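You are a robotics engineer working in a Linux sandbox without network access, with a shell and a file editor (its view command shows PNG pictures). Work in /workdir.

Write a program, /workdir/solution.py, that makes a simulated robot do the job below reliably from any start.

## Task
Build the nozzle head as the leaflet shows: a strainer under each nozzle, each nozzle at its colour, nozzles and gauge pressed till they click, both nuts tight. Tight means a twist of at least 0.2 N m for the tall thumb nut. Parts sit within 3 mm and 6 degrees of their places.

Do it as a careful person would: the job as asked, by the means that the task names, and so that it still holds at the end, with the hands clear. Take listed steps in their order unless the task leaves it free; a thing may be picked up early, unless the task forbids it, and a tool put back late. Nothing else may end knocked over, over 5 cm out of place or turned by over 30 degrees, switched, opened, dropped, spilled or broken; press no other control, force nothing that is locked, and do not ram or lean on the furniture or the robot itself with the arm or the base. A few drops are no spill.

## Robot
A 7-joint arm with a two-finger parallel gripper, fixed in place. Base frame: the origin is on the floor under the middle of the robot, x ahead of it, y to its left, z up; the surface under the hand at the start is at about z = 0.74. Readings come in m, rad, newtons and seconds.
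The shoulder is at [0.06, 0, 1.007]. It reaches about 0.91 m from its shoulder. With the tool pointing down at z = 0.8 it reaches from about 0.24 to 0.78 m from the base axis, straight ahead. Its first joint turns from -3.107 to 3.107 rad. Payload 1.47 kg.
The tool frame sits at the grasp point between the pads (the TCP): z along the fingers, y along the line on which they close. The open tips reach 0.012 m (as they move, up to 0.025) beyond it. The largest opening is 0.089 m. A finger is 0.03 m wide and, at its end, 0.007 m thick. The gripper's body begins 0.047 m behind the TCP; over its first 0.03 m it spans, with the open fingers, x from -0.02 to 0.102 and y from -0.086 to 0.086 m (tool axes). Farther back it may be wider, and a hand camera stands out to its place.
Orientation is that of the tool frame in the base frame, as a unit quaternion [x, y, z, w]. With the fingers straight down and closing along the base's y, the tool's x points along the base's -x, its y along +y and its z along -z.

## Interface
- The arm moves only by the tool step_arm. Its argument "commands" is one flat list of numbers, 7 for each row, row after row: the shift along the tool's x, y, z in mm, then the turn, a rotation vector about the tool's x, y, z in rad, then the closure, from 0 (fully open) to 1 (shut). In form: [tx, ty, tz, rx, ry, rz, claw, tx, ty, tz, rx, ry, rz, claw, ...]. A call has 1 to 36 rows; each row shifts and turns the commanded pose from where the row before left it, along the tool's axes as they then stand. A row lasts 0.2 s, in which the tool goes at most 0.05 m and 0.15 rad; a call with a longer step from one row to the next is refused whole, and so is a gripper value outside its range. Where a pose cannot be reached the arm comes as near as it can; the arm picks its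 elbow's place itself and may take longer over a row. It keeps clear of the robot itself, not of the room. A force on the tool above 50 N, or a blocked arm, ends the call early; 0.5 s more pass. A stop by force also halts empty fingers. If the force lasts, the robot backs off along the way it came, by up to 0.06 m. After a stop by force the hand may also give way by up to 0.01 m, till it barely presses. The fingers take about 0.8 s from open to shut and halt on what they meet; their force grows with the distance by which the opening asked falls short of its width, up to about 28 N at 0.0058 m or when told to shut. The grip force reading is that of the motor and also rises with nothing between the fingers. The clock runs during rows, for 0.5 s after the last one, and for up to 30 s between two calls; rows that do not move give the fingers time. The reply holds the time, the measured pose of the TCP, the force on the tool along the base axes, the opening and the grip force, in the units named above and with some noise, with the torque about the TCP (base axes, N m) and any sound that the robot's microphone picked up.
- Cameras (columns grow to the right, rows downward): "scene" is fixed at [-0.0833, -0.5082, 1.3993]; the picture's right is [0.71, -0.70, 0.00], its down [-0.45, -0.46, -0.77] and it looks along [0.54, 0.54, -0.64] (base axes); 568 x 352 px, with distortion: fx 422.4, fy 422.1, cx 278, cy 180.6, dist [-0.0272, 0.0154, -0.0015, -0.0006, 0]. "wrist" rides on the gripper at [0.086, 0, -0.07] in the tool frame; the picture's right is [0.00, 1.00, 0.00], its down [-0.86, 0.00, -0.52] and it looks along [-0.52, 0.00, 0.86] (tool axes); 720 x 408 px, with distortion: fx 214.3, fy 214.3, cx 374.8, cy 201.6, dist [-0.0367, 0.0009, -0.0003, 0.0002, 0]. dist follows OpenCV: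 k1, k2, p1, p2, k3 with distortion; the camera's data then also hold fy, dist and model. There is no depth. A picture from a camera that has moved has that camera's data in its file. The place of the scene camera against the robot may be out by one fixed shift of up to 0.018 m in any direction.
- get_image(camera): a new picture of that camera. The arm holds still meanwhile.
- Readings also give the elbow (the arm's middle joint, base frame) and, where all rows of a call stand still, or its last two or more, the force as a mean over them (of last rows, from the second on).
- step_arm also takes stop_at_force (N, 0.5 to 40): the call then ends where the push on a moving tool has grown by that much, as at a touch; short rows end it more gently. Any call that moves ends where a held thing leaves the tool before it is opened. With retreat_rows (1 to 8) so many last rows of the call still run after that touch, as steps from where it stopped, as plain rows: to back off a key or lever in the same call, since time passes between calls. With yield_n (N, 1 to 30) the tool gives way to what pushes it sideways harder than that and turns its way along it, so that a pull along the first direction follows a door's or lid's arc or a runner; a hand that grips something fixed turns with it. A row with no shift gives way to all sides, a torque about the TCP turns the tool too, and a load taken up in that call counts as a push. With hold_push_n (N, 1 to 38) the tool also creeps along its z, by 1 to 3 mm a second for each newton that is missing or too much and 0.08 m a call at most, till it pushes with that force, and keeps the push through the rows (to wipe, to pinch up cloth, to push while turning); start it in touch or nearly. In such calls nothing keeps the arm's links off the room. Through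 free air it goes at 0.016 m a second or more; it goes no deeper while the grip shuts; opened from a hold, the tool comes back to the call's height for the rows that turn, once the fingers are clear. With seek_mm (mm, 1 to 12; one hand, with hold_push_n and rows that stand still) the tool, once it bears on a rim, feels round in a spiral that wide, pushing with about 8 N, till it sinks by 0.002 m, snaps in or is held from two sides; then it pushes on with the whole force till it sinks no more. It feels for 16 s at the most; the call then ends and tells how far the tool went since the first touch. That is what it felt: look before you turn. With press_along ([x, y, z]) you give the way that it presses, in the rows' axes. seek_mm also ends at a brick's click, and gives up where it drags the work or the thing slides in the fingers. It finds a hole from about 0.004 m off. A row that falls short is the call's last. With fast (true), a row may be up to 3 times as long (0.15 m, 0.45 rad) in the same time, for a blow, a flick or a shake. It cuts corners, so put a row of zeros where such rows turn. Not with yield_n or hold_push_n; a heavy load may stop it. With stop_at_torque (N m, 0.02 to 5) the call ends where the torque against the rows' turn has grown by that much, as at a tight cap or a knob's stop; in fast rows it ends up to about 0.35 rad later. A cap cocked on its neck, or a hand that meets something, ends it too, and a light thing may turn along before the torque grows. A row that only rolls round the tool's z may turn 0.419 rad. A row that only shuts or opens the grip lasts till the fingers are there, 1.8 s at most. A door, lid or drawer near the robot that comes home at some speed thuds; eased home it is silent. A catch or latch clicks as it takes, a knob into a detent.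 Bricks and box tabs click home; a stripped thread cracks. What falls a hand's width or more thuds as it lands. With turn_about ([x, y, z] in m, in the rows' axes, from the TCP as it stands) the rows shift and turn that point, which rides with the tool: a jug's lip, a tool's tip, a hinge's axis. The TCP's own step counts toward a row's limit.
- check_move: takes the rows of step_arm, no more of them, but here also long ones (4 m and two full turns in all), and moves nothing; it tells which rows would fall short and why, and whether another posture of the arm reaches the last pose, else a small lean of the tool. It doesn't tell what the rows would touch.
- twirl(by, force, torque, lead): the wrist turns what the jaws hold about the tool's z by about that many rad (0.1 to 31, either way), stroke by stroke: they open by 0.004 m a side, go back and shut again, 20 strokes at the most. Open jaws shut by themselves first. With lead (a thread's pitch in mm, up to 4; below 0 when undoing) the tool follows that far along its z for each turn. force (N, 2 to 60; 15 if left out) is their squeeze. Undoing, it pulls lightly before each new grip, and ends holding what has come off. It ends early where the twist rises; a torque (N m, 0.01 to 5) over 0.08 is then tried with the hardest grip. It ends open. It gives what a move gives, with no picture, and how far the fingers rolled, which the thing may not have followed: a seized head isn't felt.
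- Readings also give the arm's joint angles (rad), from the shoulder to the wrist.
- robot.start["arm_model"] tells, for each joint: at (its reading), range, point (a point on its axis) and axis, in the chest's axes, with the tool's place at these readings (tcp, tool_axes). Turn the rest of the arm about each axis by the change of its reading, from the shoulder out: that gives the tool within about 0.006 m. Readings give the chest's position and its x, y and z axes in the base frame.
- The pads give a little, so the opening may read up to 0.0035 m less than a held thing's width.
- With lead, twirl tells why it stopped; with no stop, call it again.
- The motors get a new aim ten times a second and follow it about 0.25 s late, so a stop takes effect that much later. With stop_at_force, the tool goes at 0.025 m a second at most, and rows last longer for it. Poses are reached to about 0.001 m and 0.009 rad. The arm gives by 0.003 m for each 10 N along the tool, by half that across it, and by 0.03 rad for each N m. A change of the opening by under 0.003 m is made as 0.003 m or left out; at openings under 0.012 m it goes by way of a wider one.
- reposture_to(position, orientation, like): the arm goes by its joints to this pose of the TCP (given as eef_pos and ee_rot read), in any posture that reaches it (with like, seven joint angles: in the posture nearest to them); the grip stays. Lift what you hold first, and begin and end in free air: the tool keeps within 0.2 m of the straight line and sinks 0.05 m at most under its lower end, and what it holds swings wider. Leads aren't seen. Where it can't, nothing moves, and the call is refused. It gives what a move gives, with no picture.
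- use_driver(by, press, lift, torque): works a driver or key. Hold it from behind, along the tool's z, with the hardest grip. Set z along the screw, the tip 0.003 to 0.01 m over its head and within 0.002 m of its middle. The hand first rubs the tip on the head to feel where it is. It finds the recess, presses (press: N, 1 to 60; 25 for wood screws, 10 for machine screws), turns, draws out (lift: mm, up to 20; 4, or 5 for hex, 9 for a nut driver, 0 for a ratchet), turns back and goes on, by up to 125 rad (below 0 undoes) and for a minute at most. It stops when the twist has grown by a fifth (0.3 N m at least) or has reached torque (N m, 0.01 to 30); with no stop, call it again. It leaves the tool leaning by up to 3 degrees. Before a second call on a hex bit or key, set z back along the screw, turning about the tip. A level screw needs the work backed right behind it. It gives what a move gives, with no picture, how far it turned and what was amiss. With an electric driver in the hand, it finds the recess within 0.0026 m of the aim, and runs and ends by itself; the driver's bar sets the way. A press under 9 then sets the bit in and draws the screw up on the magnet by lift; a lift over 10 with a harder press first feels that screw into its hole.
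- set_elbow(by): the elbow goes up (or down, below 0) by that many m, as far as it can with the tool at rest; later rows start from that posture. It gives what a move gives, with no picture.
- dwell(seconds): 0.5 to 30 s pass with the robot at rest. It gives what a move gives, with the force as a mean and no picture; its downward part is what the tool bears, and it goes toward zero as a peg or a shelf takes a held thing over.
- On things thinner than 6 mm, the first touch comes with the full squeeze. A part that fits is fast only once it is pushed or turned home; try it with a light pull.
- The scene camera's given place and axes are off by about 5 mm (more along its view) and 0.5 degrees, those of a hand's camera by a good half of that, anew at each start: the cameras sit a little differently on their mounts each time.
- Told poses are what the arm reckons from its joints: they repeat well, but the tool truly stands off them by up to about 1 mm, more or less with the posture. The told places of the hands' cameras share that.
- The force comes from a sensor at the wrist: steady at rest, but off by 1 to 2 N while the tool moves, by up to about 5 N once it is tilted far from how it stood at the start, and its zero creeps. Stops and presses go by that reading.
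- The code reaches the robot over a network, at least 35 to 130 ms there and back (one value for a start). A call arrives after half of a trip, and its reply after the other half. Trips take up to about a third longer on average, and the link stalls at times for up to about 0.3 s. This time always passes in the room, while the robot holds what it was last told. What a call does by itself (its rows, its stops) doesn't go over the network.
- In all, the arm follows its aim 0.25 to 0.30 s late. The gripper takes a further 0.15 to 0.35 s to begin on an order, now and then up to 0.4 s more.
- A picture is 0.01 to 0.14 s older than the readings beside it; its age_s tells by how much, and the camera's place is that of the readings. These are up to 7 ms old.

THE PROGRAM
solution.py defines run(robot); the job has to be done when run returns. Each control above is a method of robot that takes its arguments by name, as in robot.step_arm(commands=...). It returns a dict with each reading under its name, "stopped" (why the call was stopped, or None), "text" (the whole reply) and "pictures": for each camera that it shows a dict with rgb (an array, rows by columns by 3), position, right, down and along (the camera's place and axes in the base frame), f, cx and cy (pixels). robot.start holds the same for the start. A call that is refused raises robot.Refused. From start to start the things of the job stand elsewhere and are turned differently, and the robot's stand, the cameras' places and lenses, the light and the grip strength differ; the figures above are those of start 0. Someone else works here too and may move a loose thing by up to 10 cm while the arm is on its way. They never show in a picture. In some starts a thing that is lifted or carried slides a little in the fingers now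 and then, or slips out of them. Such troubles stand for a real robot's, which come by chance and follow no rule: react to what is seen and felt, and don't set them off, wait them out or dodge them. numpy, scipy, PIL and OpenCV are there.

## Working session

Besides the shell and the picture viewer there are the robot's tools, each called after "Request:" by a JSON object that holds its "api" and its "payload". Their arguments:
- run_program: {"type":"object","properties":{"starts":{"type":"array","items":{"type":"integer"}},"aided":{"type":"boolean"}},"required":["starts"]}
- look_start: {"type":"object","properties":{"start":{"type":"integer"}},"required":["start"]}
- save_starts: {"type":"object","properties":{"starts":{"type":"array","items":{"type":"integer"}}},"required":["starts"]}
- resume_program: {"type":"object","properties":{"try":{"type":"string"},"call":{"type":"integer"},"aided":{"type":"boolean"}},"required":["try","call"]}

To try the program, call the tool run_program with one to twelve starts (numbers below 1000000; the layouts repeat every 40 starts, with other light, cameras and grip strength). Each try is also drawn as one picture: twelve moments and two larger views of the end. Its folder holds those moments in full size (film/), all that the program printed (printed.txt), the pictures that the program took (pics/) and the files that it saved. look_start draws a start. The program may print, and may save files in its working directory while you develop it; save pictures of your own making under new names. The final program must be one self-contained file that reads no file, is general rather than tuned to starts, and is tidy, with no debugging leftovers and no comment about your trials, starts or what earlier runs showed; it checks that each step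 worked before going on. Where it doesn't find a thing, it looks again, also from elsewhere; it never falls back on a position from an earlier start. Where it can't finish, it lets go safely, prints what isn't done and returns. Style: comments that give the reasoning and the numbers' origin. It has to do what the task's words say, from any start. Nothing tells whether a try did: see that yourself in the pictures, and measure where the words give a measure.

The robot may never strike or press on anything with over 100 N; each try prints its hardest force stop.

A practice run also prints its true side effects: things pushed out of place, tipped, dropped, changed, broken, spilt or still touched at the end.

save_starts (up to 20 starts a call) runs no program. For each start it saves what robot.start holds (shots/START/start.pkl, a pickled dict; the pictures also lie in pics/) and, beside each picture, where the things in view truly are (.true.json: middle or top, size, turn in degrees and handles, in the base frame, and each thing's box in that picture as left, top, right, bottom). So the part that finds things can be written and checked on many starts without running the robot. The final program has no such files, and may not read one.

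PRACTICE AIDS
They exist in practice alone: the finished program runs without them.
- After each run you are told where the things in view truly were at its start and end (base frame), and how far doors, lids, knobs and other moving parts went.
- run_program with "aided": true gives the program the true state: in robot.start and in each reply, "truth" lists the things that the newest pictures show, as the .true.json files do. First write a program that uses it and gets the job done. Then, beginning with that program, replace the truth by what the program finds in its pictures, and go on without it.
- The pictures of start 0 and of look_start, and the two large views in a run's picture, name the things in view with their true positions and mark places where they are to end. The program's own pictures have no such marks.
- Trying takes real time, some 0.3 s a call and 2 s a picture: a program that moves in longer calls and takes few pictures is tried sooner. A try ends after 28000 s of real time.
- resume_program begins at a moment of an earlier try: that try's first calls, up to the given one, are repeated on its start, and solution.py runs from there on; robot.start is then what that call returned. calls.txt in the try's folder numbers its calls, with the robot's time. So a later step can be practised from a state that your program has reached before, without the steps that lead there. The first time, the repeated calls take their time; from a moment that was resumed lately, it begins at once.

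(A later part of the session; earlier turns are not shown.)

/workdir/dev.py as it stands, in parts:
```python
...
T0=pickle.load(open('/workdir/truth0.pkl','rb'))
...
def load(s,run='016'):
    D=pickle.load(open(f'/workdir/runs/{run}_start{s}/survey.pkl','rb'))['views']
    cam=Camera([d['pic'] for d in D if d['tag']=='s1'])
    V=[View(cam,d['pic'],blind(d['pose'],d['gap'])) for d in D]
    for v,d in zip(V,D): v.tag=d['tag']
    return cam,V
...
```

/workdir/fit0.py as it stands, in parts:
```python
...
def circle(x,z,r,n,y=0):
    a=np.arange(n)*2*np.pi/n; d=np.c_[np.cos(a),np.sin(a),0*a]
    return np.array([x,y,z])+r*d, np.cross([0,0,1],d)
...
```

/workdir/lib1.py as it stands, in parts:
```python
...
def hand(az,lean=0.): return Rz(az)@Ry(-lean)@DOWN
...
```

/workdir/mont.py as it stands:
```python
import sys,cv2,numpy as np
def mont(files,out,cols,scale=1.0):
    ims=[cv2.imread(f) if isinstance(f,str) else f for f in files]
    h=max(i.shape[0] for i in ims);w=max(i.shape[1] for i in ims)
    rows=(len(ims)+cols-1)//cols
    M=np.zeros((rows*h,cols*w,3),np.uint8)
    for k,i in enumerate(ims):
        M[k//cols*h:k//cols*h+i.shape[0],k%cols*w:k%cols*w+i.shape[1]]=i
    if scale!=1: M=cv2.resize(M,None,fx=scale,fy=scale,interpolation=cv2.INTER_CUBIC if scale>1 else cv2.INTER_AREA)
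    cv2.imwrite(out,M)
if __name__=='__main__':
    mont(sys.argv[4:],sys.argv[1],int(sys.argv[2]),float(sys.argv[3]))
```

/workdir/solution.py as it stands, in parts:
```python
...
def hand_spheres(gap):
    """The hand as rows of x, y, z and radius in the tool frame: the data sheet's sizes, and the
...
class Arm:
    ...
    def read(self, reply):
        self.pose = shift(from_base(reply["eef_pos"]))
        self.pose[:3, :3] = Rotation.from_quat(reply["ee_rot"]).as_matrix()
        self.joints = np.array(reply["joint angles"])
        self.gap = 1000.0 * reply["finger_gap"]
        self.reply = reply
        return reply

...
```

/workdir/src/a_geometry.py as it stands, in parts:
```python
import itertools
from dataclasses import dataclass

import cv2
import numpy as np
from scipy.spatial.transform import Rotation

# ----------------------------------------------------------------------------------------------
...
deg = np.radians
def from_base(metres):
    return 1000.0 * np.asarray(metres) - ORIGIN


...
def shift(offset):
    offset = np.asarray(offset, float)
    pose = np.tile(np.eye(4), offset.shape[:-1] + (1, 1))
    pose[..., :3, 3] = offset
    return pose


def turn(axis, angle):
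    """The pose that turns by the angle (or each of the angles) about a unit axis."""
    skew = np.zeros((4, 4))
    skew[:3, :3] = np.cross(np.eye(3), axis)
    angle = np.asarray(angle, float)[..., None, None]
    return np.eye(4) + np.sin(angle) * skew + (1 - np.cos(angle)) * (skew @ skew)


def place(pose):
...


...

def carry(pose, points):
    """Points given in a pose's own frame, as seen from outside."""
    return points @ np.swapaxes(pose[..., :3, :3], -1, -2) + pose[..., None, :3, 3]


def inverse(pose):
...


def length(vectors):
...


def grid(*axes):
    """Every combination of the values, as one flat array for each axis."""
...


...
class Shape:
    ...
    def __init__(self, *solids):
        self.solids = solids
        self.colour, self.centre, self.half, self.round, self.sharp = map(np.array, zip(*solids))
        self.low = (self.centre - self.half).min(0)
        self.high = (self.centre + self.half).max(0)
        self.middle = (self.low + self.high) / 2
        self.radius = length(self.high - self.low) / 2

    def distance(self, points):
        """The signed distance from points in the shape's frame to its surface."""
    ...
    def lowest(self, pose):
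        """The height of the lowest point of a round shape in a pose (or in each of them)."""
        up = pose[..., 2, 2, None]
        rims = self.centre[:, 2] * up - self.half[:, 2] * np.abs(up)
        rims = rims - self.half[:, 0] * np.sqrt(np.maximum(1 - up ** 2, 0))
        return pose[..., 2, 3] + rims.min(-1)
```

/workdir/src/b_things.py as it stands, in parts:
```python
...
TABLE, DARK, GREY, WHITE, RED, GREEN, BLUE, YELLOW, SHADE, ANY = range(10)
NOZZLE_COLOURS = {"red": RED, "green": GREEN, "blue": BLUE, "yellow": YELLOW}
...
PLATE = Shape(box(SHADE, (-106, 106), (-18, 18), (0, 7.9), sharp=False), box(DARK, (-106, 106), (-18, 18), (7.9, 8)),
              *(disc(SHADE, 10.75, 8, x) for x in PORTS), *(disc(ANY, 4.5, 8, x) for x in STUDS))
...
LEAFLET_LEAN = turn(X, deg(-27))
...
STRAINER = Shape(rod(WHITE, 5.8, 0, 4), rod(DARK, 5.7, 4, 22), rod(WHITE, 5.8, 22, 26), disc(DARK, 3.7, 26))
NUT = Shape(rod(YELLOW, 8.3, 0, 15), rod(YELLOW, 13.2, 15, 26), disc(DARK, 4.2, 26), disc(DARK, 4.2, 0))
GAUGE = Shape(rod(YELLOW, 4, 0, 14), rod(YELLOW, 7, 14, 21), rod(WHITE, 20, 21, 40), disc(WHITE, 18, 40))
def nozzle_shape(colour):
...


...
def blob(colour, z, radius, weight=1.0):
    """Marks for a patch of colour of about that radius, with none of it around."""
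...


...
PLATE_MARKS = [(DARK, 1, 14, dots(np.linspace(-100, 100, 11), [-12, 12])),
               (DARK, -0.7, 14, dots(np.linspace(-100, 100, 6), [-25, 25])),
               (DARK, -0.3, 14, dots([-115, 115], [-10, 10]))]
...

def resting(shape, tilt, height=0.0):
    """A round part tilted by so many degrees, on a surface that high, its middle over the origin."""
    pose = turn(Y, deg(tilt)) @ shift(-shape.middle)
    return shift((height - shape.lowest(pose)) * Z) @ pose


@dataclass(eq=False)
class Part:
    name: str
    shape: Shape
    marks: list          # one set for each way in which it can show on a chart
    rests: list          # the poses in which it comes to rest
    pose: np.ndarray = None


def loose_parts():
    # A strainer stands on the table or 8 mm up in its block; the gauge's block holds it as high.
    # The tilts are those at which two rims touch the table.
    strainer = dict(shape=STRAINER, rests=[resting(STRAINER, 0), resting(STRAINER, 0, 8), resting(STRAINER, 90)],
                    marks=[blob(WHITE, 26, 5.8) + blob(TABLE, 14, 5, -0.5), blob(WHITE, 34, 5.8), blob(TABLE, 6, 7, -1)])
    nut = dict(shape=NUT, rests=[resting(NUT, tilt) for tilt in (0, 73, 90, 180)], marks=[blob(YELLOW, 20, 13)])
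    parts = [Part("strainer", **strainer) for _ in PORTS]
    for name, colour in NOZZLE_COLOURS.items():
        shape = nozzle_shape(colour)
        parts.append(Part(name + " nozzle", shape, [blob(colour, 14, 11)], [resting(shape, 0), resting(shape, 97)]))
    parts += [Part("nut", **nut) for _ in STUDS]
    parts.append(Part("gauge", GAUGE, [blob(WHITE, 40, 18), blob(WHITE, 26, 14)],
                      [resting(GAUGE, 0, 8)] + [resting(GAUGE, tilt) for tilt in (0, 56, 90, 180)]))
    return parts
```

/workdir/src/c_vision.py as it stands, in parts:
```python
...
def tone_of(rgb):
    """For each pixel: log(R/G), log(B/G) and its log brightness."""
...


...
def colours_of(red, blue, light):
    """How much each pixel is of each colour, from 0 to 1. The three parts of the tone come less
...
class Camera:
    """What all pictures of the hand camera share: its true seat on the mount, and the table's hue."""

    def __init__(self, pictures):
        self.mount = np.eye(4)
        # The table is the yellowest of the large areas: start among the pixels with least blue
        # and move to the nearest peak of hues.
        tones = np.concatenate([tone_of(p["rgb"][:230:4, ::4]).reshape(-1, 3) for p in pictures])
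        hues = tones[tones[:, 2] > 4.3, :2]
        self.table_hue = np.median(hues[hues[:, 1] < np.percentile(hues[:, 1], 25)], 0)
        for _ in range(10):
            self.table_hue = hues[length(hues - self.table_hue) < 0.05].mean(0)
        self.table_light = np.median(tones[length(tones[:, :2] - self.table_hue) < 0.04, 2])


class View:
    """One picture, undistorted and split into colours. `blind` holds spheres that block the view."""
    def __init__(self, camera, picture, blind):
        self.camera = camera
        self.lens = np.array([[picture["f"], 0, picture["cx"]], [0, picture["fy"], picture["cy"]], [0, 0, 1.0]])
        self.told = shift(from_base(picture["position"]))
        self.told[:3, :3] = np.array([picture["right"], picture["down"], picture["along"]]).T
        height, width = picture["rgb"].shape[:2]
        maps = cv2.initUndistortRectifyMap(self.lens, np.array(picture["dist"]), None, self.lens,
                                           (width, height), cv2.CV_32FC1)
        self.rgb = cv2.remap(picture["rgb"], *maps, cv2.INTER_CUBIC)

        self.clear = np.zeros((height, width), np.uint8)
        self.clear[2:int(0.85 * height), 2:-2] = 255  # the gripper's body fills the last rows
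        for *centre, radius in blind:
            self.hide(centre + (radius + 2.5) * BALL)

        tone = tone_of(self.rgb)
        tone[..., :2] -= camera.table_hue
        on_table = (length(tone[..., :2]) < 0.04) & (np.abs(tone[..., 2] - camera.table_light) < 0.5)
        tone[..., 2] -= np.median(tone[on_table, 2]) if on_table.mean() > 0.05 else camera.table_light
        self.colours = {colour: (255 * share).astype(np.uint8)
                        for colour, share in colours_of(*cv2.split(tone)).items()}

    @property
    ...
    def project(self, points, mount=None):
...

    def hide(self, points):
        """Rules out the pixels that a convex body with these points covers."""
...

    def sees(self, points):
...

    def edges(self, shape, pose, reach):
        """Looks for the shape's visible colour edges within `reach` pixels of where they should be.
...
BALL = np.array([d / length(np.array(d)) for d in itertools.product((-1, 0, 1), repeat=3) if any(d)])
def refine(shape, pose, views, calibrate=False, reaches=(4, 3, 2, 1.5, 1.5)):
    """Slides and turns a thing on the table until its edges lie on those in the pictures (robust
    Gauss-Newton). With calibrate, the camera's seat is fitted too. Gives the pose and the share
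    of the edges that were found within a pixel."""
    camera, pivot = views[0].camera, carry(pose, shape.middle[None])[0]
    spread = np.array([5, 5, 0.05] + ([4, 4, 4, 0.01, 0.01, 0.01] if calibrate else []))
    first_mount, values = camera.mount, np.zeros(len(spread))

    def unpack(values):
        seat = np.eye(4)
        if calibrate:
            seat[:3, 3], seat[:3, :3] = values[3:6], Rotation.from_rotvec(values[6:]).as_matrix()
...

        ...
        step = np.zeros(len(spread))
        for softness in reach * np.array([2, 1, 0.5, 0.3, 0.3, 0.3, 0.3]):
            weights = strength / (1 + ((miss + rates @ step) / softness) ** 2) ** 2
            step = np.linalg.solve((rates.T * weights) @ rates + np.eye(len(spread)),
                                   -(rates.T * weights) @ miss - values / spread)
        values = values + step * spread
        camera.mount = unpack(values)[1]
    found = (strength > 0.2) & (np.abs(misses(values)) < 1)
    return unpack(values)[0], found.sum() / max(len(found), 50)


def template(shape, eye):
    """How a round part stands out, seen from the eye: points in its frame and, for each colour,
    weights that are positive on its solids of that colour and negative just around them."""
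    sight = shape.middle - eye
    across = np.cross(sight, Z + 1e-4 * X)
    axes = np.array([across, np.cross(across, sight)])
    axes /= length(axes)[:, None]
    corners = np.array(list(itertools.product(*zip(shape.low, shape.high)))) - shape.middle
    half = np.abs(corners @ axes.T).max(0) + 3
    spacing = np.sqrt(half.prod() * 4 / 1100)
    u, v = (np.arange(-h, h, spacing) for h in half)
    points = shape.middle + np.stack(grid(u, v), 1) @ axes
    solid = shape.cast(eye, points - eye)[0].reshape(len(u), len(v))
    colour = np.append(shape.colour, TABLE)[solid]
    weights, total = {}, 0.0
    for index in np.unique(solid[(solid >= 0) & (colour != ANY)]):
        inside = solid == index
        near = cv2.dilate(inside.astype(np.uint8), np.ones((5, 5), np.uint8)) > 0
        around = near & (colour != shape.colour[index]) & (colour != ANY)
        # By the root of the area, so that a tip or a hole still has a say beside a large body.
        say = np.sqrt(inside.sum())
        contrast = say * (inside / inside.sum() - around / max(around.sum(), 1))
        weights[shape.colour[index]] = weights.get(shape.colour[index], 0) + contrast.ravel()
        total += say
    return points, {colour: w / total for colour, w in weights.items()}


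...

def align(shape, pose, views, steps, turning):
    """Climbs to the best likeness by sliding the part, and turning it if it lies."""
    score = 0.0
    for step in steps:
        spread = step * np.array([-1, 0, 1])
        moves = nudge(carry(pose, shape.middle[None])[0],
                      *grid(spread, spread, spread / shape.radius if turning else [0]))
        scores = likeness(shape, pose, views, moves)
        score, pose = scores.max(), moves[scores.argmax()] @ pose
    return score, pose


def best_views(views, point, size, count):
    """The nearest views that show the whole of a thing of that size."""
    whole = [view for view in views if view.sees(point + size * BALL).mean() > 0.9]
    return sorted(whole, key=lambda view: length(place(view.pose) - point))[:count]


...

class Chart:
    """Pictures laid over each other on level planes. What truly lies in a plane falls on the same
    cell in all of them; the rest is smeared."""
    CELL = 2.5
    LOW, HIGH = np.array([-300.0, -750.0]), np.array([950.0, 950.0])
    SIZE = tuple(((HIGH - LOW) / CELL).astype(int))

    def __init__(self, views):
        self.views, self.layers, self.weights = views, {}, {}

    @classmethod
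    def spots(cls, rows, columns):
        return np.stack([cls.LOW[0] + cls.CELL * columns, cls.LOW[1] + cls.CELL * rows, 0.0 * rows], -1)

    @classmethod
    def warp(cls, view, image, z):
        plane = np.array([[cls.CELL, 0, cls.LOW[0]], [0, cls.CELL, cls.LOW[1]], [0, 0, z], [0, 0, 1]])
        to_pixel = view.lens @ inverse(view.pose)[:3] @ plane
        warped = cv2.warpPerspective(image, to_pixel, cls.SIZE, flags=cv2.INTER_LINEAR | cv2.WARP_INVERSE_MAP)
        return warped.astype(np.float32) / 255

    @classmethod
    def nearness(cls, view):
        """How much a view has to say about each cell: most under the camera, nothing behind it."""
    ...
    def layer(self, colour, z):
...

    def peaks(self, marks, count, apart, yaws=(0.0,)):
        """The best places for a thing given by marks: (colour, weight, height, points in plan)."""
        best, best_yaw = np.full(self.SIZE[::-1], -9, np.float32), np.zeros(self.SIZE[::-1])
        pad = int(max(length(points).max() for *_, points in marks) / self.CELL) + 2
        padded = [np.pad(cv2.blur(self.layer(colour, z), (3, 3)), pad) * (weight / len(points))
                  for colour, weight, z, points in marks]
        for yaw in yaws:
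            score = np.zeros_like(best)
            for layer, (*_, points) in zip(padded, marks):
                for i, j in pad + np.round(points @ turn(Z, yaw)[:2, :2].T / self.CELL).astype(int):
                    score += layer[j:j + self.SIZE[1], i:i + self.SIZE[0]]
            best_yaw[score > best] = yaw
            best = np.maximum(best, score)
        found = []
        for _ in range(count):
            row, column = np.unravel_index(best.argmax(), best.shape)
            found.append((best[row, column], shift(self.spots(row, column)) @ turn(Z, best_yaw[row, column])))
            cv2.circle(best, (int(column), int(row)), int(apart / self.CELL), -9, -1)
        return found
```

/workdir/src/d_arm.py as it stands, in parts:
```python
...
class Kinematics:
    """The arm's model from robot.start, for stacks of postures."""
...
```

```bash
cd /workdir; cat src/d_arm.py; cat dev.py; cat e4.py
```

```text
# ----------------------------------------------------------------------------------------------
# The arm
# ----------------------------------------------------------------------------------------------

FULL_GAP = 88.8
CAMERA = np.array([86.0, 0.0, -70.0])
CAMERA_AXIS = np.array([-0.52, 0.0, 0.855])


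class Trouble(Exception):
    """A step did not work out; the caller looks again and tries anew, or gives up."""


def tip_reach(gap):
    """How far the fingertips stand beyond the TCP; they swing on links (read off the hand camera)."""
    return np.interp(gap, [0, 13, 26, 44, 62, 88.8], [24.6, 25.2, 25.1, 23.7, 20.2, 12.3])


def hand_spheres(gap):
    """The hand as rows of x, y, z and radius in the tool frame: the data sheet's sizes, and the
    camera, its stalk and the box opposite as the scene camera shows them."""
    tip, pad = tip_reach(gap), gap / 2
    spheres = [(92, 0, -81, 21), (60, 0, -110, 12), (-45, 0, -112, 22), (-45, 0, -140, 22),
               (0, 0, -135, 42), (0, 0, -180, 45), (0, 0, -220, 48)]
    for side in (1, -1):
        spheres += [(x, side * (pad + y), tip, 0) for x in (-15, 15) for y in (0, 7)]
        spheres += [(x, side * (pad + 3.5), tip - z, 3.5) for x in (-11.5, -4, 4, 11.5) for z in (3.5, 12)]
        spheres += [(x, side * (pad + 5.5), tip - z, 5.5) for x in (-9.5, 0, 9.5) for z in (23, 33)]
        spheres += [(x, side * (pad + 9), tip - 46, 9) for x in (-7, 7)]
        spheres += [(0, side * (pad + 17), tip - 63, 15), (0, side * (45 + pad / 2), -64, 18),
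                    (0, side * 12, -68, 22), (0, side * 35, -68, 22), (0, side * 18, -100, 33)]
    return np.array(spheres, float)


class Kinematics:
    """The arm's model from robot.start, for stacks of postures."""

    def __init__(self, start):
        model, chest = start["arm_model"], np.array(start["chest axes"]).T
        base = np.array(start["chest position"])
        self.zero = np.array(model["at"])
        self.limits = np.array(model["range"])
        self.points = from_base(np.array(model["point"]) @ chest.T + base)
        self.axes = np.array(model["axis"]) @ chest.T
        self.axes /= length(self.axes)[:, None]
        self.tool = shift(from_base(chest @ model["tcp"] + base))
        self.tool[:3, :3] = Rotation.from_matrix(chest @ np.array(model["tool_axes"]).T).as_matrix()

    def forward(self, joints):
        """The tool's poses, and a point on each joint's axis with that axis."""
        link, points, axes = np.tile(np.eye(4), (len(joints), 1, 1)), [], []
        for point, axis, angle in zip(self.points, self.axes, (joints - self.zero).T):
            points.append(link[:, :3, :3] @ point + place(link))
            axes.append(link[:, :3, :3] @ axis)
            link = link @ shift(point) @ turn(axis, angle) @ shift(-point)
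        return link @ self.tool, np.stack(points, 1), np.stack(axes, 1)

    def solve(self, poses):
        """Postures with the elbow straight up (third joint at 0), and which of them are sound."""
        bearing = heading(place(poses))
        joints = np.tile([0.0, 0.3, 0.0, 1.9, 0.0, 1.0, 0.0], (len(poses), 1))
        joints[:, 0] = bearing
        joints[:, 6] = wrap(bearing - heading(poses[:, :3, 1]) - np.pi / 2)
        lever = 300.0  # mm of miss that count as much as one radian
        for _ in range(25):
            tool, points, axes = self.forward(joints)
            twist = Rotation.from_matrix(poses[:, :3, :3] @ np.swapaxes(tool[:, :3, :3], 1, 2)).as_rotvec()
            miss = np.hstack([(place(poses) - place(tool)) / lever, twist])
            if length(miss).max() < 1e-4:
                break
            rates = np.concatenate([np.cross(axes, place(tool)[:, None] - points) / lever, axes], 2)
            rates[:, 2] = 0
            normal = np.swapaxes(rates, 1, 2) @ rates + 1e-3 * np.eye(6)
            step = (rates @ np.linalg.solve(normal, miss[..., None]))[..., 0]
            joints += step / np.maximum(1, np.abs(step).max(1, keepdims=True) / 0.4)
        joints[:, 6] = wrap(joints[:, 6])
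        # Near a stop of the roll, a stretched elbow or a straight wrist, the arm swings its elbow
        # about on its own, so such postures are left out.
        low, high = self.limits.T + [[0.03], [-0.03]]
        low[[3, 4, 5, 6]], high[[4, 6]] = (0.55, -1.9, 0.25, -2.8), (1.9, 2.8)
        return joints, (length(miss) < 1e-3) & ((joints > low) & (joints < high)).all(1)


class Arm:
    """The robot's controls in this file's units. Rows are relative to the commanded pose, which
    is therefore tracked as `aim`, beside the measured `pose`."""

    def __init__(self, robot):
        self.robot = robot
        self.kinematics = Kinematics(robot.start)
        self.closure = 0.0
        self.read(robot.start)
        self.aim = self.pose

    def read(self, reply):
        self.pose = shift(from_base(reply["eef_pos"]))
        self.pose[:3, :3] = Rotation.from_quat(reply["ee_rot"]).as_matrix()
        self.joints = np.array(reply["joint angles"])
        self.gap = 1000.0 * reply["finger_gap"]
        self.reply = reply
        return reply

    def rows(self, moves, **options):
        commands = [float(value) for move in moves for value in (*move, self.closure)]
        reply = self.read(self.robot.step_arm(commands=commands, **options))
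        if reply["stopped"] or "hold_push_n" in options or length(place(self.pose) - place(self.aim)) > 4:
            self.aim = shift(place(self.pose) - place(self.aim)) @ self.aim
        return reply

    def slide(self, offset, touch=None, step=25.0):
        """A straight move that keeps the tool's orientation. With touch (N) it ends on contact,
        and says whether it did."""
        count = int(np.clip(np.ceil(length(offset) / step), 1, 36))
        move = np.r_[self.aim[:3, :3].T @ offset / count, 0, 0, 0]
        self.aim = shift(offset) @ self.aim
        reply = self.rows([move] * count, **({"stop_at_force": touch} if touch else {}))
        return bool(reply["stopped"])

    def push_down(self, force, seconds, **options):
        down = self.aim[:3, :3].T @ -Z
        return self.rows([np.zeros(6)] * int(5 * seconds), hold_push_n=force,
                         press_along=down.tolist(), **options)

    def open_to(self, gap):
        closure = float(np.clip(1 - gap / FULL_GAP, 0, 1))
        if abs(closure - self.closure) > 0.01:
            self.closure = closure
            self.rows([np.zeros(6)])

    def swing(self, joints, pose=None):
        """A move by the joints. Long ones are refused, so they go in hops."""
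        start = self.joints
        hops = int(np.ceil((np.abs(joints - start) / [1, 1, 1, 1, 1, 1, 1.7]).max() + 1e-6))
        postures = np.linspace(start, joints, hops + 1)[1:]
        poses = self.kinematics.forward(postures)[0]
        if pose is not None:
            poses[-1] = pose
        for posture, target in zip(postures, poses):
            try:
                reply = self.read(self.robot.reposture_to(
                    position=((place(target) + ORIGIN) / 1000).tolist(),
                    orientation=Rotation.from_matrix(target[:3, :3]).as_quat().tolist(),
                    like=posture.tolist()))
            except self.robot.Refused as refusal:
                raise Trouble(f"the arm refused a move ({refusal})") from None
            self.aim = target
            if reply["stopped"] or length(place(self.pose) - place(target)) > 4:
                self.aim = self.pose
                raise Trouble("a move was cut short")

import pickle,glob,time
src=''.join(open(f).read() for f in sorted(glob.glob('/workdir/src/[a-f]_*.py')))
exec(compile(src,'all','exec'))
from mont import mont
T0=pickle.load(open('/workdir/truth0.pkl','rb'))
def blind(pose,gap):
    S=hand_spheres(gap); return np.c_[carry(pose,S[:,:3]),S[:,3]]
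def load(s,run='016'):
    D=pickle.load(open(f'/workdir/runs/{run}_start{s}/survey.pkl','rb'))['views']
    cam=Camera([d['pic'] for d in D if d['tag']=='s1'])
    V=[View(cam,d['pic'],blind(d['pose'],d['gap'])) for d in D]
    for v,d in zip(V,D): v.tag=d['tag']
    return cam,V
def tpose(t,shape=None):
    R=turn(Z,deg(t['yaw']))@turn(Y,deg(t['tilt'])); c=from_base(t['centre'])
    if 'manifold' in t['name']: c[2]=0; return shift(c)@R@shift([-17,0,0])
    return shift(c)@R@shift(-shape.middle)
def draw_edges(v,shape,pose,sc=2,reach=1.5):
    im=cv2.resize(v.rgb[...,::-1],None,fx=sc,fy=sc,interpolation=cv2.INTER_CUBIC)
    P,n,q,w=v.edges(shape,pose,reach); u=v.project(carry(pose,P))
    for a,b,ww,nn in zip(u,q,w,n): cv2.circle(im,tuple(int(k) for k in (a+.5)*sc),1,(0,255,0) if ww>0.2 and abs((a-b)@nn)<.6 else (0,0,255),-1)
    lo=np.maximum(u.min(0)-15,0)*sc; hi=(u.max(0)+15)*sc
    return im[int(lo[1]):int(hi[1]),int(lo[0]):int(hi[0])]

import pickle
def run(robot):
    arm=Arm(robot); K=arm.kinematics; T=pickle.load(open('/workdir/truth0.pkl','rb'))
    tr={t['name']:t for t in robot.start['truth']}
    def d(s):
        m={t['name']:t for t in T[s]}
        return sum(length(np.array(m[n]['centre'])-tr[n]['centre']) for n in ('manifold bar','leaflet','test gauge','keeper plate') if n in m and n in tr)
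    s=min(range(40),key=d); tr={t['name']:t for t in T[s]}
    L=tr['leaflet']; LP=shift(from_base(L['centre']))@turn(Z,deg(L['yaw'])); LS=Shape(box(0,(-210,210),(-80,97),(-133,133)))
    out=[]
    def visit(tag,pose,guard=False):
        q,ok=K.solve(pose[None])
        if not ok[0]: print('no ik',tag); return
        if guard:
            S=hand_spheres(88.8); P=K.forward(np.linspace(arm.joints,q[0],12))[0]
            c=(LS.distance(carry(inverse(LP)@P,S[:,:3]).reshape(-1,3)).reshape(12,-1)-S[:,3]).min()
            if c<guard: return
        arm.swing(q[0],pose); r=robot.get_image(camera='wrist')
        out.append(dict(tag=tag,pic=r['pictures']['wrist'],pose=arm.pose,gap=arm.gap,truth=r['truth']))
    for th in deg(np.arange(95,-76,-17)): visit('s1',turn(Z,th)@shift([420,0,190])@hand_down(np.pi/2))
    B=tr['manifold bar']; p=from_base(B['centre']); p[2]=150; th=heading(p)
    arm.swing(K.solve((turn(Z,th)@shift([420,0,190])@hand_down(np.pi/2))[None])[0][0])
    for j in (2.3,.8,-.8,-2.3): visit('bar',shift(p)@hand_down(th-np.pi-j),-25)
    for th in deg(np.arange(-65,106,17)):
        arm.swing(K.solve((turn(Z,th)@shift([400,0,190])@hand_down(-np.pi/2))[None])[0][0])
        visit('s2',turn(Z,th)@shift([600,0,150])@hand_down(-np.pi/2),10)
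    pickle.dump(dict(layout=s,views=out),open('survey.pkl','wb')); print(s,len(out))
```

```bash
cd /workdir; cat t13.py; echo; cat e3.py | head -150; ls runs | tail -20; cat mont.py; ls runs/016_start19 runs/016_start19/* | head -40
```

```text
from dev import *
C=pickle.load(open('cal.pkl','rb')); ims=[]
for s in C:
    cam,V=load(s); cam.mount,Q=C[s]; T={x['name']:x for x in T0[s]}
    L=T['leaflet']; Lp=shift(from_base(L['centre']))@turn(Z,deg(L['yaw']))@shift([0,-94,-133])@LEAFLET_LEAN
    for v in V: v.hide(carry(Lp,np.stack(grid(np.linspace(-212,212,15),[0],np.linspace(0,299,11)),1)))
    ch=Chart(V); part=loose_parts()[0]
    tr=[x for x in T0[s] if part.name in x['name'] and 'block' not in x['name']]
    for mi,marks in enumerate(part.marks):
        pk=ch.peaks(marks,40,12); r=[]
        for x in tr:
            d=[length((place(P)-from_base(x['centre']))[:2]) for a,P in pk]; k=int(np.argmin(d)); r.append(f'rank {k} {pk[k][0]:.2f} {d[k]:.0f}mm' if d[k]<8 else '-')
        print(s,mi,r,round(float(pk[-1][0]),2))
    for x in tr:
        c=from_base(x['centre']); vs=best_views(V,c,part.shape.radius,3); sc,p=recognise(part,c,vs)
        print('    ',len(vs),[int(length(place(v.pose)-c)) for v in vs],round(sc,2),(carry(p,STRAINER.middle[None])[0]-c).round(1),round(p[2,2],1),[round(float(likeness(STRAINER,p,[v])[0]),2) for v in vs])
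    if s in(20,35): ims.append((np.dstack([ch.layer(WHITE,26),ch.layer(TABLE,14),ch.layer(DARK,14)])*255).astype(np.uint8)[::-1][20:280,110:400])
mont(ims,'v/a.png',2,2)

import sys; sys.path.insert(0,'/workdir')
import fit0
from vis0 import View
X=np.load('/workdir/cal0.npy'); View.cal=X[:6]
BO=np.array([X[6],X[7],0.74]); BY=X[8]; BR=Rz(BY)
def bar(x,z,y=0): return BO+BR@np.array([x,y,z])/1000
def tru(r,name,near=None):
    c=[t for t in r['truth'] if name in t['name']]
    if near is not None: c.sort(key=lambda t:np.linalg.norm(np.array(t['centre'])[:2]-near[:2]))
    t=c[0]; print('   truth',t['name'],t['centre'],t['yaw'],t['tilt'],'bar frame',np.round((t['centre']-BO)@BR*1000,1)); return t

Z=np.array([0,0,1.]); az=BY+np.pi
def centre(a,p,w,az):
    a.gap(w+0.02); a.via(p,hand(az+np.pi/2),0.87); a.gap(w-0.004); a.gap(w+0.02)
    a.go(a.cp+Z*0.035); a.jump(a.cp,hand(az)); a.go(a.cp-Z*0.035); a.grip(1)
def strainer(a,t,x):
    s=np.array(t['centre'])+Z*0.013
    centre(a,s+Z*(0.0252-0.010),0.012,az)
    p=bar(x,46+16+25.2)
    a.via(p+Z*0.005,hand(az),0.87); a.go(p-Z*0.015,step=0.003,stop_at_force=4); a.say('') ; print('strainer at',a.p[2])
    a.gap(0.02); a.go(a.cp+Z*0.04)
def seek(a,f,mm,n=3):
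    a.send([[0]*6+[1]]*n,hold_push_n=f,seek_mm=mm); a.say('seek'); print('   ',a.last['stopped'])
def run(robot):
    a=Arm(robot); S=[t for t in robot.start['truth'] if 'thimble' in t['name']]
    for t,x,off in zip(S[:2],(-54,-18),((1.5,0),(0,-2.5))):
        s=np.array(t['centre'])+Z*0.013
        centre(a,s+Z*(0.0252-0.010),0.012,az)
        p=bar(x+off[0],46+16+25.2,off[1])
        a.via(p+Z*0.005,hand(az),0.87); a.quiet=False; a.go(p-Z*0.015,step=0.003,stop_at_force=3)
        seek(a,6,4); print((a.p-BO)@BR*1000); a.quiet=True
        a.gap(0.02); a.go(a.cp+Z*0.04); tru(a.shot('s'),'thimble',bar(x,0))
    a.gap(0.06); a.via(np.array([0.309,-0.301,0.74+0.022+0.024]),hand(az),0.87); a.grip(1)
    p=bar(146+1.5,59+22+24,1)
    a.via(p+Z*0.005,hand(az),0.9); a.quiet=False; tru(a.shot('g_over'),'test gauge')
    a.go(p-Z*0.02,step=0.002,stop_at_force=3); tru(a.shot('g_on'),'test gauge')
    seek(a,6,4); print((a.p-BO)@BR*1000); tru(a.shot('g_in'),'test gauge')
    a.gap(0.06); tru(a.shot('g_rel'),'test gauge'); a.grip(1)
    for i in range(10):
        a.go(a.cp-Z*0.002)
        if a.last['force'][2]>32: break
    a.gap(0.06); a.quiet=True; a.go(a.cp+Z*0.07); tru(a.shot('g_done'),'test gauge')
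    a.gap(0.06); c=np.array([0.563,-0.22,0.7535]); h=np.radians(-114)
    a.via(c+Z*0.0245,hand(h),0.87); a.grip(1); a.go(a.cp+Z*0.1)
    a.via(bar(2,88+1.5+24.5,1),hand(az),0.9); a.quiet=False
    a.go(bar(2,45+1.5+24.5,1),step=0.002,stop_at_force=4); seek(a,6,4); print((a.p-BO)@BR*1000)
    a.gap(0.05); a.quiet=True; a.go(a.cp+Z*0.06); tru(a.shot('p_done'),'keeper plate')
    a.gap(0.046); az2=np.radians(-4)+np.pi+1.3
    a.via(np.array([0.443,-0.157,0.74+0.014+0.025]),hand(az2),0.87); a.grip(1)
    a.via(bar(96,73+14+25+4,1),hand(az2),0.9); a.quiet=False
    a.go(bar(96,56+14+25,1),step=0.002,stop_at_force=3); tru(a.shot('t_on'),'nut',a.p)
    seek(a,6,4); print((a.p-BO)@BR*1000);tru(a.shot('t_on'),'nut',a.p)
    a.last=a.r.twirl(by=6,force=15,torque=0.3,lead=1.25); a.cp,a.cR=a.p,a.R; a.claw=1-a.last['finger_gap']/0.0888; a.say('twirl'); print(a.last['joint angles']); tru(a.shot('t_tw'),'nut',a.p)
006_start0
007_start0
008_start0
009_start0
010_start0
011_start0
012_start0
013_start0
014_start0
015_start0
016_start1
016_start17
016_start19
016_start20
016_start26
016_start28
016_start35
016_start36
016_start39
016_start6
import sys,cv2,numpy as np
def mont(files,out,cols,scale=1.0):
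    ims=[cv2.imread(f) if isinstance(f,str) else f for f in files]
    h=max(i.shape[0] for i in ims);w=max(i.shape[1] for i in ims)
    rows=(len(ims)+cols-1)//cols
    M=np.zeros((rows*h,cols*w,3),np.uint8)
    for k,i in enumerate(ims):
        M[k//cols*h:k//cols*h+i.shape[0],k%cols*w:k%cols*w+i.shape[1]]=i
    if scale!=1: M=cv2.resize(M,None,fx=scale,fy=scale,interpolation=cv2.INTER_CUBIC if scale>1 else cv2.INTER_AREA)
    cv2.imwrite(out,M)
if __name__=='__main__':
    mont(sys.argv[4:],sys.argv[1],int(sys.argv[2]),float(sys.argv[3]))
runs/016_start19/calls.txt
runs/016_start19/film.png
runs/016_start19/printed.txt
runs/016_start19/solution.py
runs/016_start19/survey.pkl

runs/016_start19:
calls.txt
film
film.png
pics
printed.txt
solution.py
survey.pkl

runs/016_start19/film:
00_0s.png
01_7s.png
02_19s.png
03_25s.png
04_31s.png
05_36s.png
06_47s.png
07_53s.png
08_58s.png
09_65s.png
10_78s.png
11_79s.png

runs/016_start19/pics:
000_scene.json
000_scene.png
000_wrist.json
000_wrist.png
005_wrist.json
005_wrist.png
007_wrist.json
007_wrist.png
009_wrist.json
009_wrist.png
```

Request:
{"api": "look_start", "payload": {"start": 41}}

```text
t: 0.0
eef_pos: [0.4091, 0.2161, 1.0577]
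ee_rot: [0.0, 1.0, 0.0, 0.0]
force: [0.0, 0.0, 0.0]
moment: [0.0, 0.0, 0.0]
finger_gap: 0.0889
finger_force: 0.1
joint angles: [0.951, -0.25, -0.349, 2.025, -0.087, 1.354, -2.512]
elbow: [0.0598, -0.03, 1.3031]
chest position: [0.0001, -0.0002, 1.007]
chest axes: [[1.0, -0.0002, 0.0], [0.0002, 1.0, 0.0], [0.0, 0.0, 1.0]]
pictures: runs/017_start41/pics/000_scene.png, runs/017_start41/pics/000_wrist.png
```

View /workdir/runs/017_start41/pics/000_scene.png

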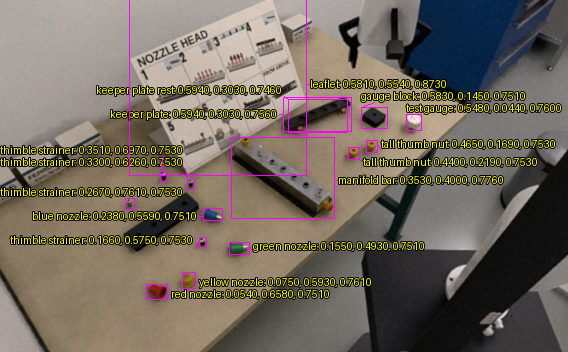

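View /workdir/runs/017_start41/pics/000_wrist.png

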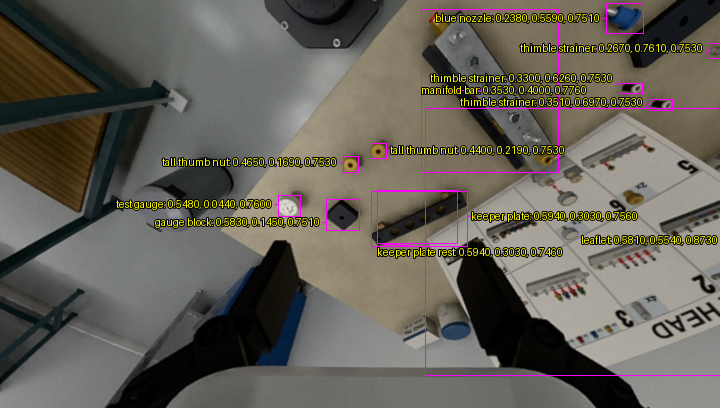

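```bash
cd /workdir; python -c "
import pickle
T=pickle.load(open('truth0.pkl','rb'))
for t in T[1]: print({k:v for k,v in t.items() if k in('name','centre','size','yaw','tilt')})
"; tail -30 runs/016_start19/calls.txt | cut -c1-200
```

```text
{'name': 'manifold bar', 'centre': [0.353, 0.4, 0.776], 'size': [0.298, 0.072, 0.073], 'yaw': 48.0, 'tilt': 0}
{'name': 'thimble strainer', 'centre': [0.267, 0.761, 0.753], 'size': [0.012, 0.012, 0.026], 'yaw': -91.0, 'tilt': 0}
{'name': 'thimble strainer', 'centre': [0.166, 0.575, 0.753], 'size': [0.012, 0.012, 0.026], 'yaw': -31.0, 'tilt': 0}
{'name': 'thimble strainer', 'centre': [0.33, 0.626, 0.753], 'size': [0.012, 0.012, 0.026], 'yaw': -37.0, 'tilt': 0}
{'name': 'thimble strainer', 'centre': [0.351, 0.697, 0.753], 'size': [0.012, 0.012, 0.026], 'yaw': -118.0, 'tilt': 0}
{'name': 'keeper plate', 'centre': [0.594, 0.303, 0.756], 'size': [0.212, 0.036, 0.008], 'yaw': -58.0, 'tilt': 0}
{'name': 'green nozzle', 'centre': [0.155, 0.493, 0.751], 'size': [0.026, 0.026, 0.041], 'yaw': -79.0, 'tilt': 98}
{'name': 'red nozzle', 'centre': [0.054, 0.658, 0.751], 'size': [0.026, 0.026, 0.041], 'yaw': 67.0, 'tilt': 98}
{'name': 'blue nozzle', 'centre': [0.238, 0.559, 0.751], 'size': [0.026, 0.026, 0.041], 'yaw': -105.0, 'tilt': 98}
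{'name': 'yellow nozzle', 'centre': [0.075, 0.593, 0.761], 'size': [0.026, 0.026, 0.041], 'yaw': -76.0, 'tilt': 0}
{'name': 'tall thumb nut', 'centre': [0.44, 0.219, 0.753], 'size': [0.026, 0.026, 0.026], 'yaw': 0.0, 'tilt': 0}
{'name': 'tall thumb nut', 'centre': [0.465, 0.169, 0.753], 'size': [0.026, 0.026, 0.026], 'yaw': -135.0, 'tilt': 0}
{'name': 'test gauge', 'centre': [0.548, 0.044, 0.76], 'size': [0.04, 0.04, 0.04], 'yaw': 153.0, 'tilt': 0}
33 36.2 s reposture_to
34 36.3 s get_image
35 38.7 s reposture_to
36 40.5 s reposture_to
37 42.2 s reposture_to
38 42.3 s get_image
39 45.0 s reposture_to
40 47.5 s reposture_to
41 47.5 s get_image
42 50.1 s reposture_to
43 52.5 s reposture_to
44 52.6 s get_image
45 55.1 s reposture_to
46 57.1 s reposture_to
47 58.4 s reposture_to
48 60.4 s reposture_to
49 62.8 s reposture_to
50 63.0 s get_image
51 64.7 s reposture_to
52 66.4 s reposture_to
53 66.5 s get_image
54 69.0 s reposture_to
55 70.7 s reposture_to
56 70.8 s get_image
57 72.5 s reposture_to
58 75.0 s reposture_to
59 75.1 s get_image
60 77.6 s reposture_to
61 79.3 s reposture_to
62 79.4 s get_image
```

```bash
cd /workdir; df -h . | tail -1; cat > t14.py <<'E'
from dev import *
import collections
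R=collections.defaultdict(list); ly=[]
for s in range(40):
    T=T0[s]; L=[t for t in T if t['name']=='leaflet']
    for t in T:
        c=from_base(t['centre']); n=t['name'].split()[-1]
        R[t['name'] if 'nozzle' not in t['name'] else 'nozzle'].append((length(c[:2]),c[2]))
    if L:
        Lp=shift(from_base(L[0]['centre']))@turn(Z,deg(L[0]['yaw']))@shift([0,-94,-133])
        e=carry(Lp,np.stack(grid(np.linspace(-210,210,43),[0],[0]),1))
        ys=[carry(inverse(Lp),from_base(t['centre'])[None])[0] for t in T if t['name']!='leaflet']
        ly.append((s,int(length(e[:,:2]).min()),int(max(y[1] for y in ys)),L[0]['yaw'],carry(inverse(Lp),np.zeros((1,3)))[0][:2].round()))
for k,v in R.items(): v=np.array(v); print(k,len(v),v[:,0].min().round(),np.percentile(v[:,0],90).round(),v[:,0].max().round(),sorted(set(v[:,1].round()))) 
for l in ly: print(l)
st=pickle.load(open('shots/0/start.pkl','rb')); K=Kinematics(st); print(K.points.round(),place(K.tool).round(),st.keys())
E
python t14.py
```

```text
/dev/vda        252G  1.8G   80G   3% /
manifold bar 40 315.0 551.0 614.0 [np.float64(36.0)]
thimble strainer 158 351.0 781.0 847.0 [np.float64(13.0), np.float64(21.0)]
keeper plate 40 419.0 661.0 719.0 [np.float64(16.0)]
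nozzle 160 262.0 647.0 803.0 [np.float64(11.0), np.float64(21.0)]
tall thumb nut 80 219.0 524.0 609.0 [np.float64(13.0)]
test gauge 40 265.0 566.0 665.0 [np.float64(14.0), np.float64(20.0)]
strainer block 14 532.0 686.0 694.0 [np.float64(8.0)]
leaflet 16 605.0 732.0 736.0 [np.float64(133.0)]
gauge block 12 370.0 566.0 611.0 [np.float64(11.0)]
keeper plate rest 13 461.0 626.0 703.0 [np.float64(6.0)]
(0, 628, -73, -90.0, array([  63., -628.]))
(3, 532, 19, -92.0, array([ 158., -533.]))
(11, 627, -99, -90.0, array([ 104., -627.]))
(13, 622, 2, -81.0, array([  29., -622.]))
(16, 543, -17, -92.0, array([   6., -543.]))
(19, 577, -59, -92.0, array([ 149., -577.]))
(20, 623, 79, -46.0, array([   1., -624.]))
(22, 631, 68, -84.0, array([  60., -631.]))
(26, 520, -49, -92.0, array([ 199., -520.]))
(29, 638, 87, -45.0, array([ -69., -639.]))
(30, 631, 65, -40.0, array([  71., -632.]))
(32, 638, 110, -45.0, array([  55., -639.]))
(35, 487, 86, -92.0, array([ 168., -487.]))
(37, 578, -67, -93.0, array([ 107., -578.]))
(38, 597, -38, -99.0, array([ 114., -598.]))
(39, 554, -65, -90.0, array([  32., -554.]))
[[  0.   0. 267.]
 [  0.   0. 267.]
 [  6.   2. 560.]
 [ 51.  29. 559.]
 [351. 203. 502.]
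 [351. 203. 502.]
 [416. 241. 405.]] [417. 241. 255.] dict_keys(['stopped', 'text', 't', 'eef_pos', 'ee_rot', 'force', 'moment', 'finger_gap', 'finger_force', 'joint angles', 'elbow', 'chest position', 'chest axes', 'pictures', 'arm_model'])
```

```bash
cd /workdir; cp -r src src_v1
python - <<'E'
import re
p='/workdir/src/b_things.py'; s=open(p).read()
i=s.index('def resting(')
s=s[:i]+'''def resting(shape, tilt, height=0.0):
    """A thing tilted by that angle, on a surface that high, with its middle over the origin."""
    pose = turn(Y, tilt) @ shift(-shape.middle)
    return shift((height - shape.lowest(pose)) * Z) @ pose


@dataclass(eq=False)
class Thing:
    name: str
    shape: Shape
    marks: list = ()            # one set for each way in which it can show on a chart
    rests: list = ()            # the poses in which it comes to rest
    sure: float = 0.4           # the least score that counts as seen from near by
    width: float = 0.0          # between the pads
    shank: tuple = ()           # the stretch of its axis where it is that wide
    floor: float = 1.5          # the fingers keep above this height on it while it is fitted
    slant: float = 0.0          # how far the hand may lean while it is fitted
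    topple: float = -1.0        # up to this tilt it rights itself when let go on the table
    seat_z: float = 0.0         # its height on the bar once fitted
    entry: float = 0.0          # how far above that it can first touch
    pose: np.ndarray = None     # where it was last seen
    seat: np.ndarray = None     # its place in the bar's frame once fitted

    @property
    def is_round(self):
        return self.shape.round.all()

    @property
    def middle(self):
        return carry(self.pose, self.shape.middle[None])[0]


def rests(shape, *tilts):
    return [resting(shape, deg(tilt)) for tilt in tilts]


# A strainer stands on the table or 8 mm up in its block, and the gauge's block holds it as high.
# The odd tilts are those at which two rims touch the table. A part topples when its middle passes
# over the rim of its foot: 24 degrees for a strainer, 27 for a nut, 35 for a nozzle, and the
# gauge on its thin stem at once; a third is kept in hand.

def new_strainer():
    marks = [blob(WHITE, 26, 5.8) + blob(TABLE, 14, 5, -0.5), blob(WHITE, 34, 5.8), blob(TABLE, 6, 7, -1)]
    return Thing("strainer", STRAINER, marks, rests(STRAINER, 0, 90) + [resting(STRAINER, 0, 8)], sure=0.3,
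                 width=11.6, shank=(0, 26), floor=15, slant=deg(36), topple=deg(16), seat_z=34, entry=12)


def new_nozzle(name):
    shape = nozzle_shape(NOZZLE_COLOURS[name])
    return Thing(name + " nozzle", shape, [blob(NOZZLE_COLOURS[name], 14, 11)], rests(shape, 0, 97), sure=0.5,
                 width=20, shank=(5.5, 28.5), topple=deg(23), seat_z=42.3, entry=18)


def new_plate():
    return Thing("keeper plate", PLATE, [PLATE_MARKS], [resting(PLATE, 0, 12), resting(PLATE, 0)], sure=0.35,
                 width=36, shank=(0, 8), floor=-3, slant=deg(11), topple=0.0, seat_z=48, entry=26)


def new_nut():
    return Thing("thumb nut", NUT, [blob(YELLOW, 20, 13)], rests(NUT, 0, 73, 90, 180), sure=0.5,
                 width=26.4, shank=(15, 26), topple=deg(18), seat_z=56, entry=17)


def new_gauge():
    return Thing("gauge", GAUGE, [blob(WHITE, 40, 18), blob(WHITE, 26, 14)],
                 rests(GAUGE, 0, 56, 90, 180) + [resting(GAUGE, 0, 8)], sure=0.4,
                 width=40, shank=(21, 40), slant=deg(59), seat_z=46, entry=13)
'''
open(p,'w').write(s)

p='/workdir/src/a_geometry.py'; s=open(p).read()
s=s.replace('''        self.radius = length(self.high - self.low) / 2
''','''        self.radius = length(self.high - self.low) / 2
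        self.frame = np.stack(grid(*np.linspace(self.low, self.high, 3).T), 1)  # points of its bounding box
''')
s=s.replace('''"""The height of the lowest point of a round shape in a pose (or in each of them)."""''','''"""The height of the lowest point of a level or round shape in a pose."""''')
s=s.replace("import itertools\nfrom dataclasses import dataclass\n","import itertools\nfrom dataclasses import dataclass\nfrom functools import cached_property\n")
s=s.replace("from scipy.spatial.transform import Rotation\n","from scipy.sparse.csgraph import shortest_path\nfrom scipy.spatial.transform import Rotation\n")
open(p,'w').write(s)

p='/workdir/src/c_vision.py'; s=open(p).read()
s=s.replace('''    def __init__(self, pictures):
        self.mount = np.eye(4)
        # The table is the yellowest of the large areas: start among the pixels with least blue
        # and move to the nearest peak of hues.
        tones = np.concatenate([tone_of(p["rgb"][:230:4, ::4]).reshape(-1, 3) for p in pictures])
''','''    def __init__(self):
        self.mount, self.table_hue, self.table_light = np.eye(4), None, None

    def learn_table(self, views):
        """The table is the yellowest of the large areas: start among the pixels with least blue
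        and move to the nearest peak of hues."""
        tones = np.concatenate([tone_of(view.rgb[::4, ::4])[view.clear[::4, ::4] > 0] for view in views])
''')
s=s.replace('''            self.hide(centre + (radius + 2.5) * BALL)

        tone = tone_of(self.rgb)
''','''            self.hide(centre + (radius + 2.5) * BALL)

    @cached_property
    def colours(self):
        """The share of each colour in each pixel. The exposure is read off the table."""
        camera, tone = self.camera, tone_of(self.rgb)
''')
s=s.replace('''        self.colours = {colour: (255 * share).astype(np.uint8)
                        for colour, share in colours_of(*cv2.split(tone)).items()}
''','''        return {colour: (255 * share).astype(np.uint8) for colour, share in colours_of(*cv2.split(tone)).items()}
''')
s=s.replace('''    corners = np.array(list(itertools.product(*zip(shape.low, shape.high)))) - shape.middle
    half = np.abs(corners @ axes.T).max(0) + 3
''','''    half = np.abs((shape.frame - shape.middle) @ axes.T).max(0) + 3
''')
i=s.index('def best_views('); j=s.index('class Chart:')
s=s[:i]+'''def best_views(views, points, count):
    """The nearest views that show these points well."""
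    costs = [length(place(view.pose) - points.mean(0)) / (view.sees(points).mean() + 1e-3) ** 3 for view in views]
    return [views[k] for k in np.argsort(costs)[:count] if costs[k] < 1500]


def recognise(thing, guess, views):
    """The best account of the pictures near a guess, over all the ways in which the thing can
    rest: a score and a pose. The guess is a level frame on the table under the thing's middle."""
    shape, views = thing.shape, best_views(views, carry(guess @ thing.rests[0], thing.shape.frame), 3)
    if not views:
        return 0.0, guess @ thing.rests[0]
    if not thing.is_round:
        finals = [refine(shape, guess @ rest, views, reaches=(8, 6, 4, 3, 2, 1.5)) for rest in thing.rests]
        return max(finals, key=lambda final: final[0])
    tries = [align(shape, guess @ turn(Z, yaw) @ rest, views, (4, 2)) for rest in thing.rests
             for yaw in ([0.0] if is_upright(rest) else deg(np.arange(0, 360, 30)))]
    tries.sort(key=lambda attempt: -attempt[0])
    finals = [align(shape, pose, views, (2, 2, 1, 1, 0.5, 0.5, 0.25)) for _, pose in tries[:4]]
    return max(finals, key=lambda final: final[0])


'''+s[j:]
s=s.replace('''def align(shape, pose, views, steps, turning):''','''def align(shape, pose, views, steps):''')
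s=s.replace("spread / shape.radius if turning else [0]","[0] if is_upright(pose) else spread / shape.radius")
s=s.replace('''Gives the pose and the share
    of the edges that were found within a pixel."""''','''Gives the share of the edges
    that were found within a pixel, and the pose."""''')
s=s.replace("return unpack(values)[0], found.sum() / max(len(found), 50)","return found.sum() / max(len(found), 50), unpack(values)[0]")
s=s.replace('''        self.views, self.layers, self.weights = views, {}, {}
''','''        self.views, self.layers = views, {}
''')
s=s.replace('''    @classmethod
    def warp(cls''','''    @classmethod
    def cells(cls, points):
        return (points[..., :2] - cls.LOW) / cls.CELL

    @classmethod
    def warp(cls''')
s=s.replace('''    def peaks(self, marks, count, apart, yaws=(0.0,)):
        """The best places for a thing given by marks: (colour, weight, height, points in plan)."""
''','''    def peaks(self, marks, allowed, count, apart, yaws):
        """The best of the allowed places for a thing with these marks, as level frames."""
''')
s=s.replace('''        found = []
        for _ in range(count):
            row, column = np.unravel_index(best.argmax(), best.shape)
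            found.append((best[row, column], shift(self.spots(row, column)) @ turn(Z, best_yaw[row, column])))
''','''        best[~allowed], found = -9, []
        while len(found) < count and best.max() > 0.1:
            row, column = np.unravel_index(best.argmax(), best.shape)
            found.append(shift(self.spots(row, column)) @ turn(Z, best_yaw[row, column]))
''')
open(p,'w').write(s)

p='/workdir/src/a_geometry.py'; s=open(p).read()
s=s.replace('''def carry(pose, points):''','''def is_upright(pose):
    """Whether the pose's z axis is vertical, either way up."""
    return abs(pose[2, 2]) > 0.999


def carry(pose, points):''')
open(p,'w').write(s)
E
cat > dev.py <<'E'
import pickle,glob,time,json
src=''.join(open(f).read() for f in sorted(glob.glob('/workdir/src/[a-f]_*.py')))
open('/tmp/all.py','w').write(src)
exec(compile(src,'/tmp/all.py','exec'))
from mont import mont
np.set_printoptions(suppress=True,linewidth=170,precision=2)
T0=pickle.load(open('/workdir/truth0.pkl','rb'))
def blind(pose,gap):
    S=hand_spheres(gap); return np.c_[carry(pose,S[:,:3]),S[:,3]]
def load(s,run='016'):
    D=pickle.load(open(f'/workdir/runs/{run}_start{s}/survey.pkl','rb'))['views']
    cam=Camera()
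    V=[View(cam,d['pic'],blind(d['pose'],d['gap'])) for d in D]
    for v,d in zip(V,D): v.tag=d['tag']
    cam.learn_table([v for v in V if v.tag=='s1'])
    return cam,V
def tpose(t,shape=None):
    R=turn(Z,deg(t['yaw']))@turn(Y,deg(t['tilt'])); c=from_base(t['centre'])
    if 'manifold' in t['name']: c[2]=0; return shift(c)@R@shift([-17,0,0])
    if t['name']=='leaflet': return shift(c)@turn(Z,deg(t['yaw']))@shift([0,-94,-133])@LEAFLET_LEAN
    return shift(c)@R@shift(-shape.middle)
def draw_edges(v,shape,pose,sc=2,reach=1.5):
    im=cv2.resize(v.rgb[...,::-1],None,fx=sc,fy=sc,interpolation=cv2.INTER_CUBIC)
    P,n,q,w=v.edges(shape,pose,reach); u=v.project(carry(pose,P))
    for a,b,ww,nn in zip(u,q,w,n): cv2.circle(im,tuple(int(k) for k in (a+.5)*sc),1,(0,255,0) if ww>0.2 and abs((a-b)@nn)<.6 else (0,0,255),-1)
    lo=np.maximum(u.min(0)-15,0)*sc; hi=(u.max(0)+15)*sc
    return im[int(lo[1]):int(hi[1]),int(lo[0]):int(hi[0])]
E
cat > t15.py <<'E'
from dev import *
ims=[]
for s in (19,20,26,35):
    cam,V=load(s); ch=Chart([v for v in V if v.tag=='s1'])
    t=ch.layer(TABLE,0); bare=(t>0.35).astype(np.uint8)
    n,lab,st,_=cv2.connectedComponentsWithStats(cv2.morphologyEx(bare,cv2.MORPH_OPEN,np.ones((9,9),np.uint8)))
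    print(s,sorted(st[1:,4])[::-1][:6])
    im=np.dstack([t*255,t*255,(lab>0)*255]).astype(np.uint8)
    cv2.circle(im,tuple(int(k) for k in Chart.cells(np.zeros(3))),200,(0,255,0),1)
    ims.append(im[::-1])
mont(ims,'v/a.png',4,0.7)
E
python t15.py
```

```text
19 [np.int32(95485)]
20 [np.int32(87912)]
26 [np.int32(93688)]
35 [np.int32(47615), np.int32(47127)]
```

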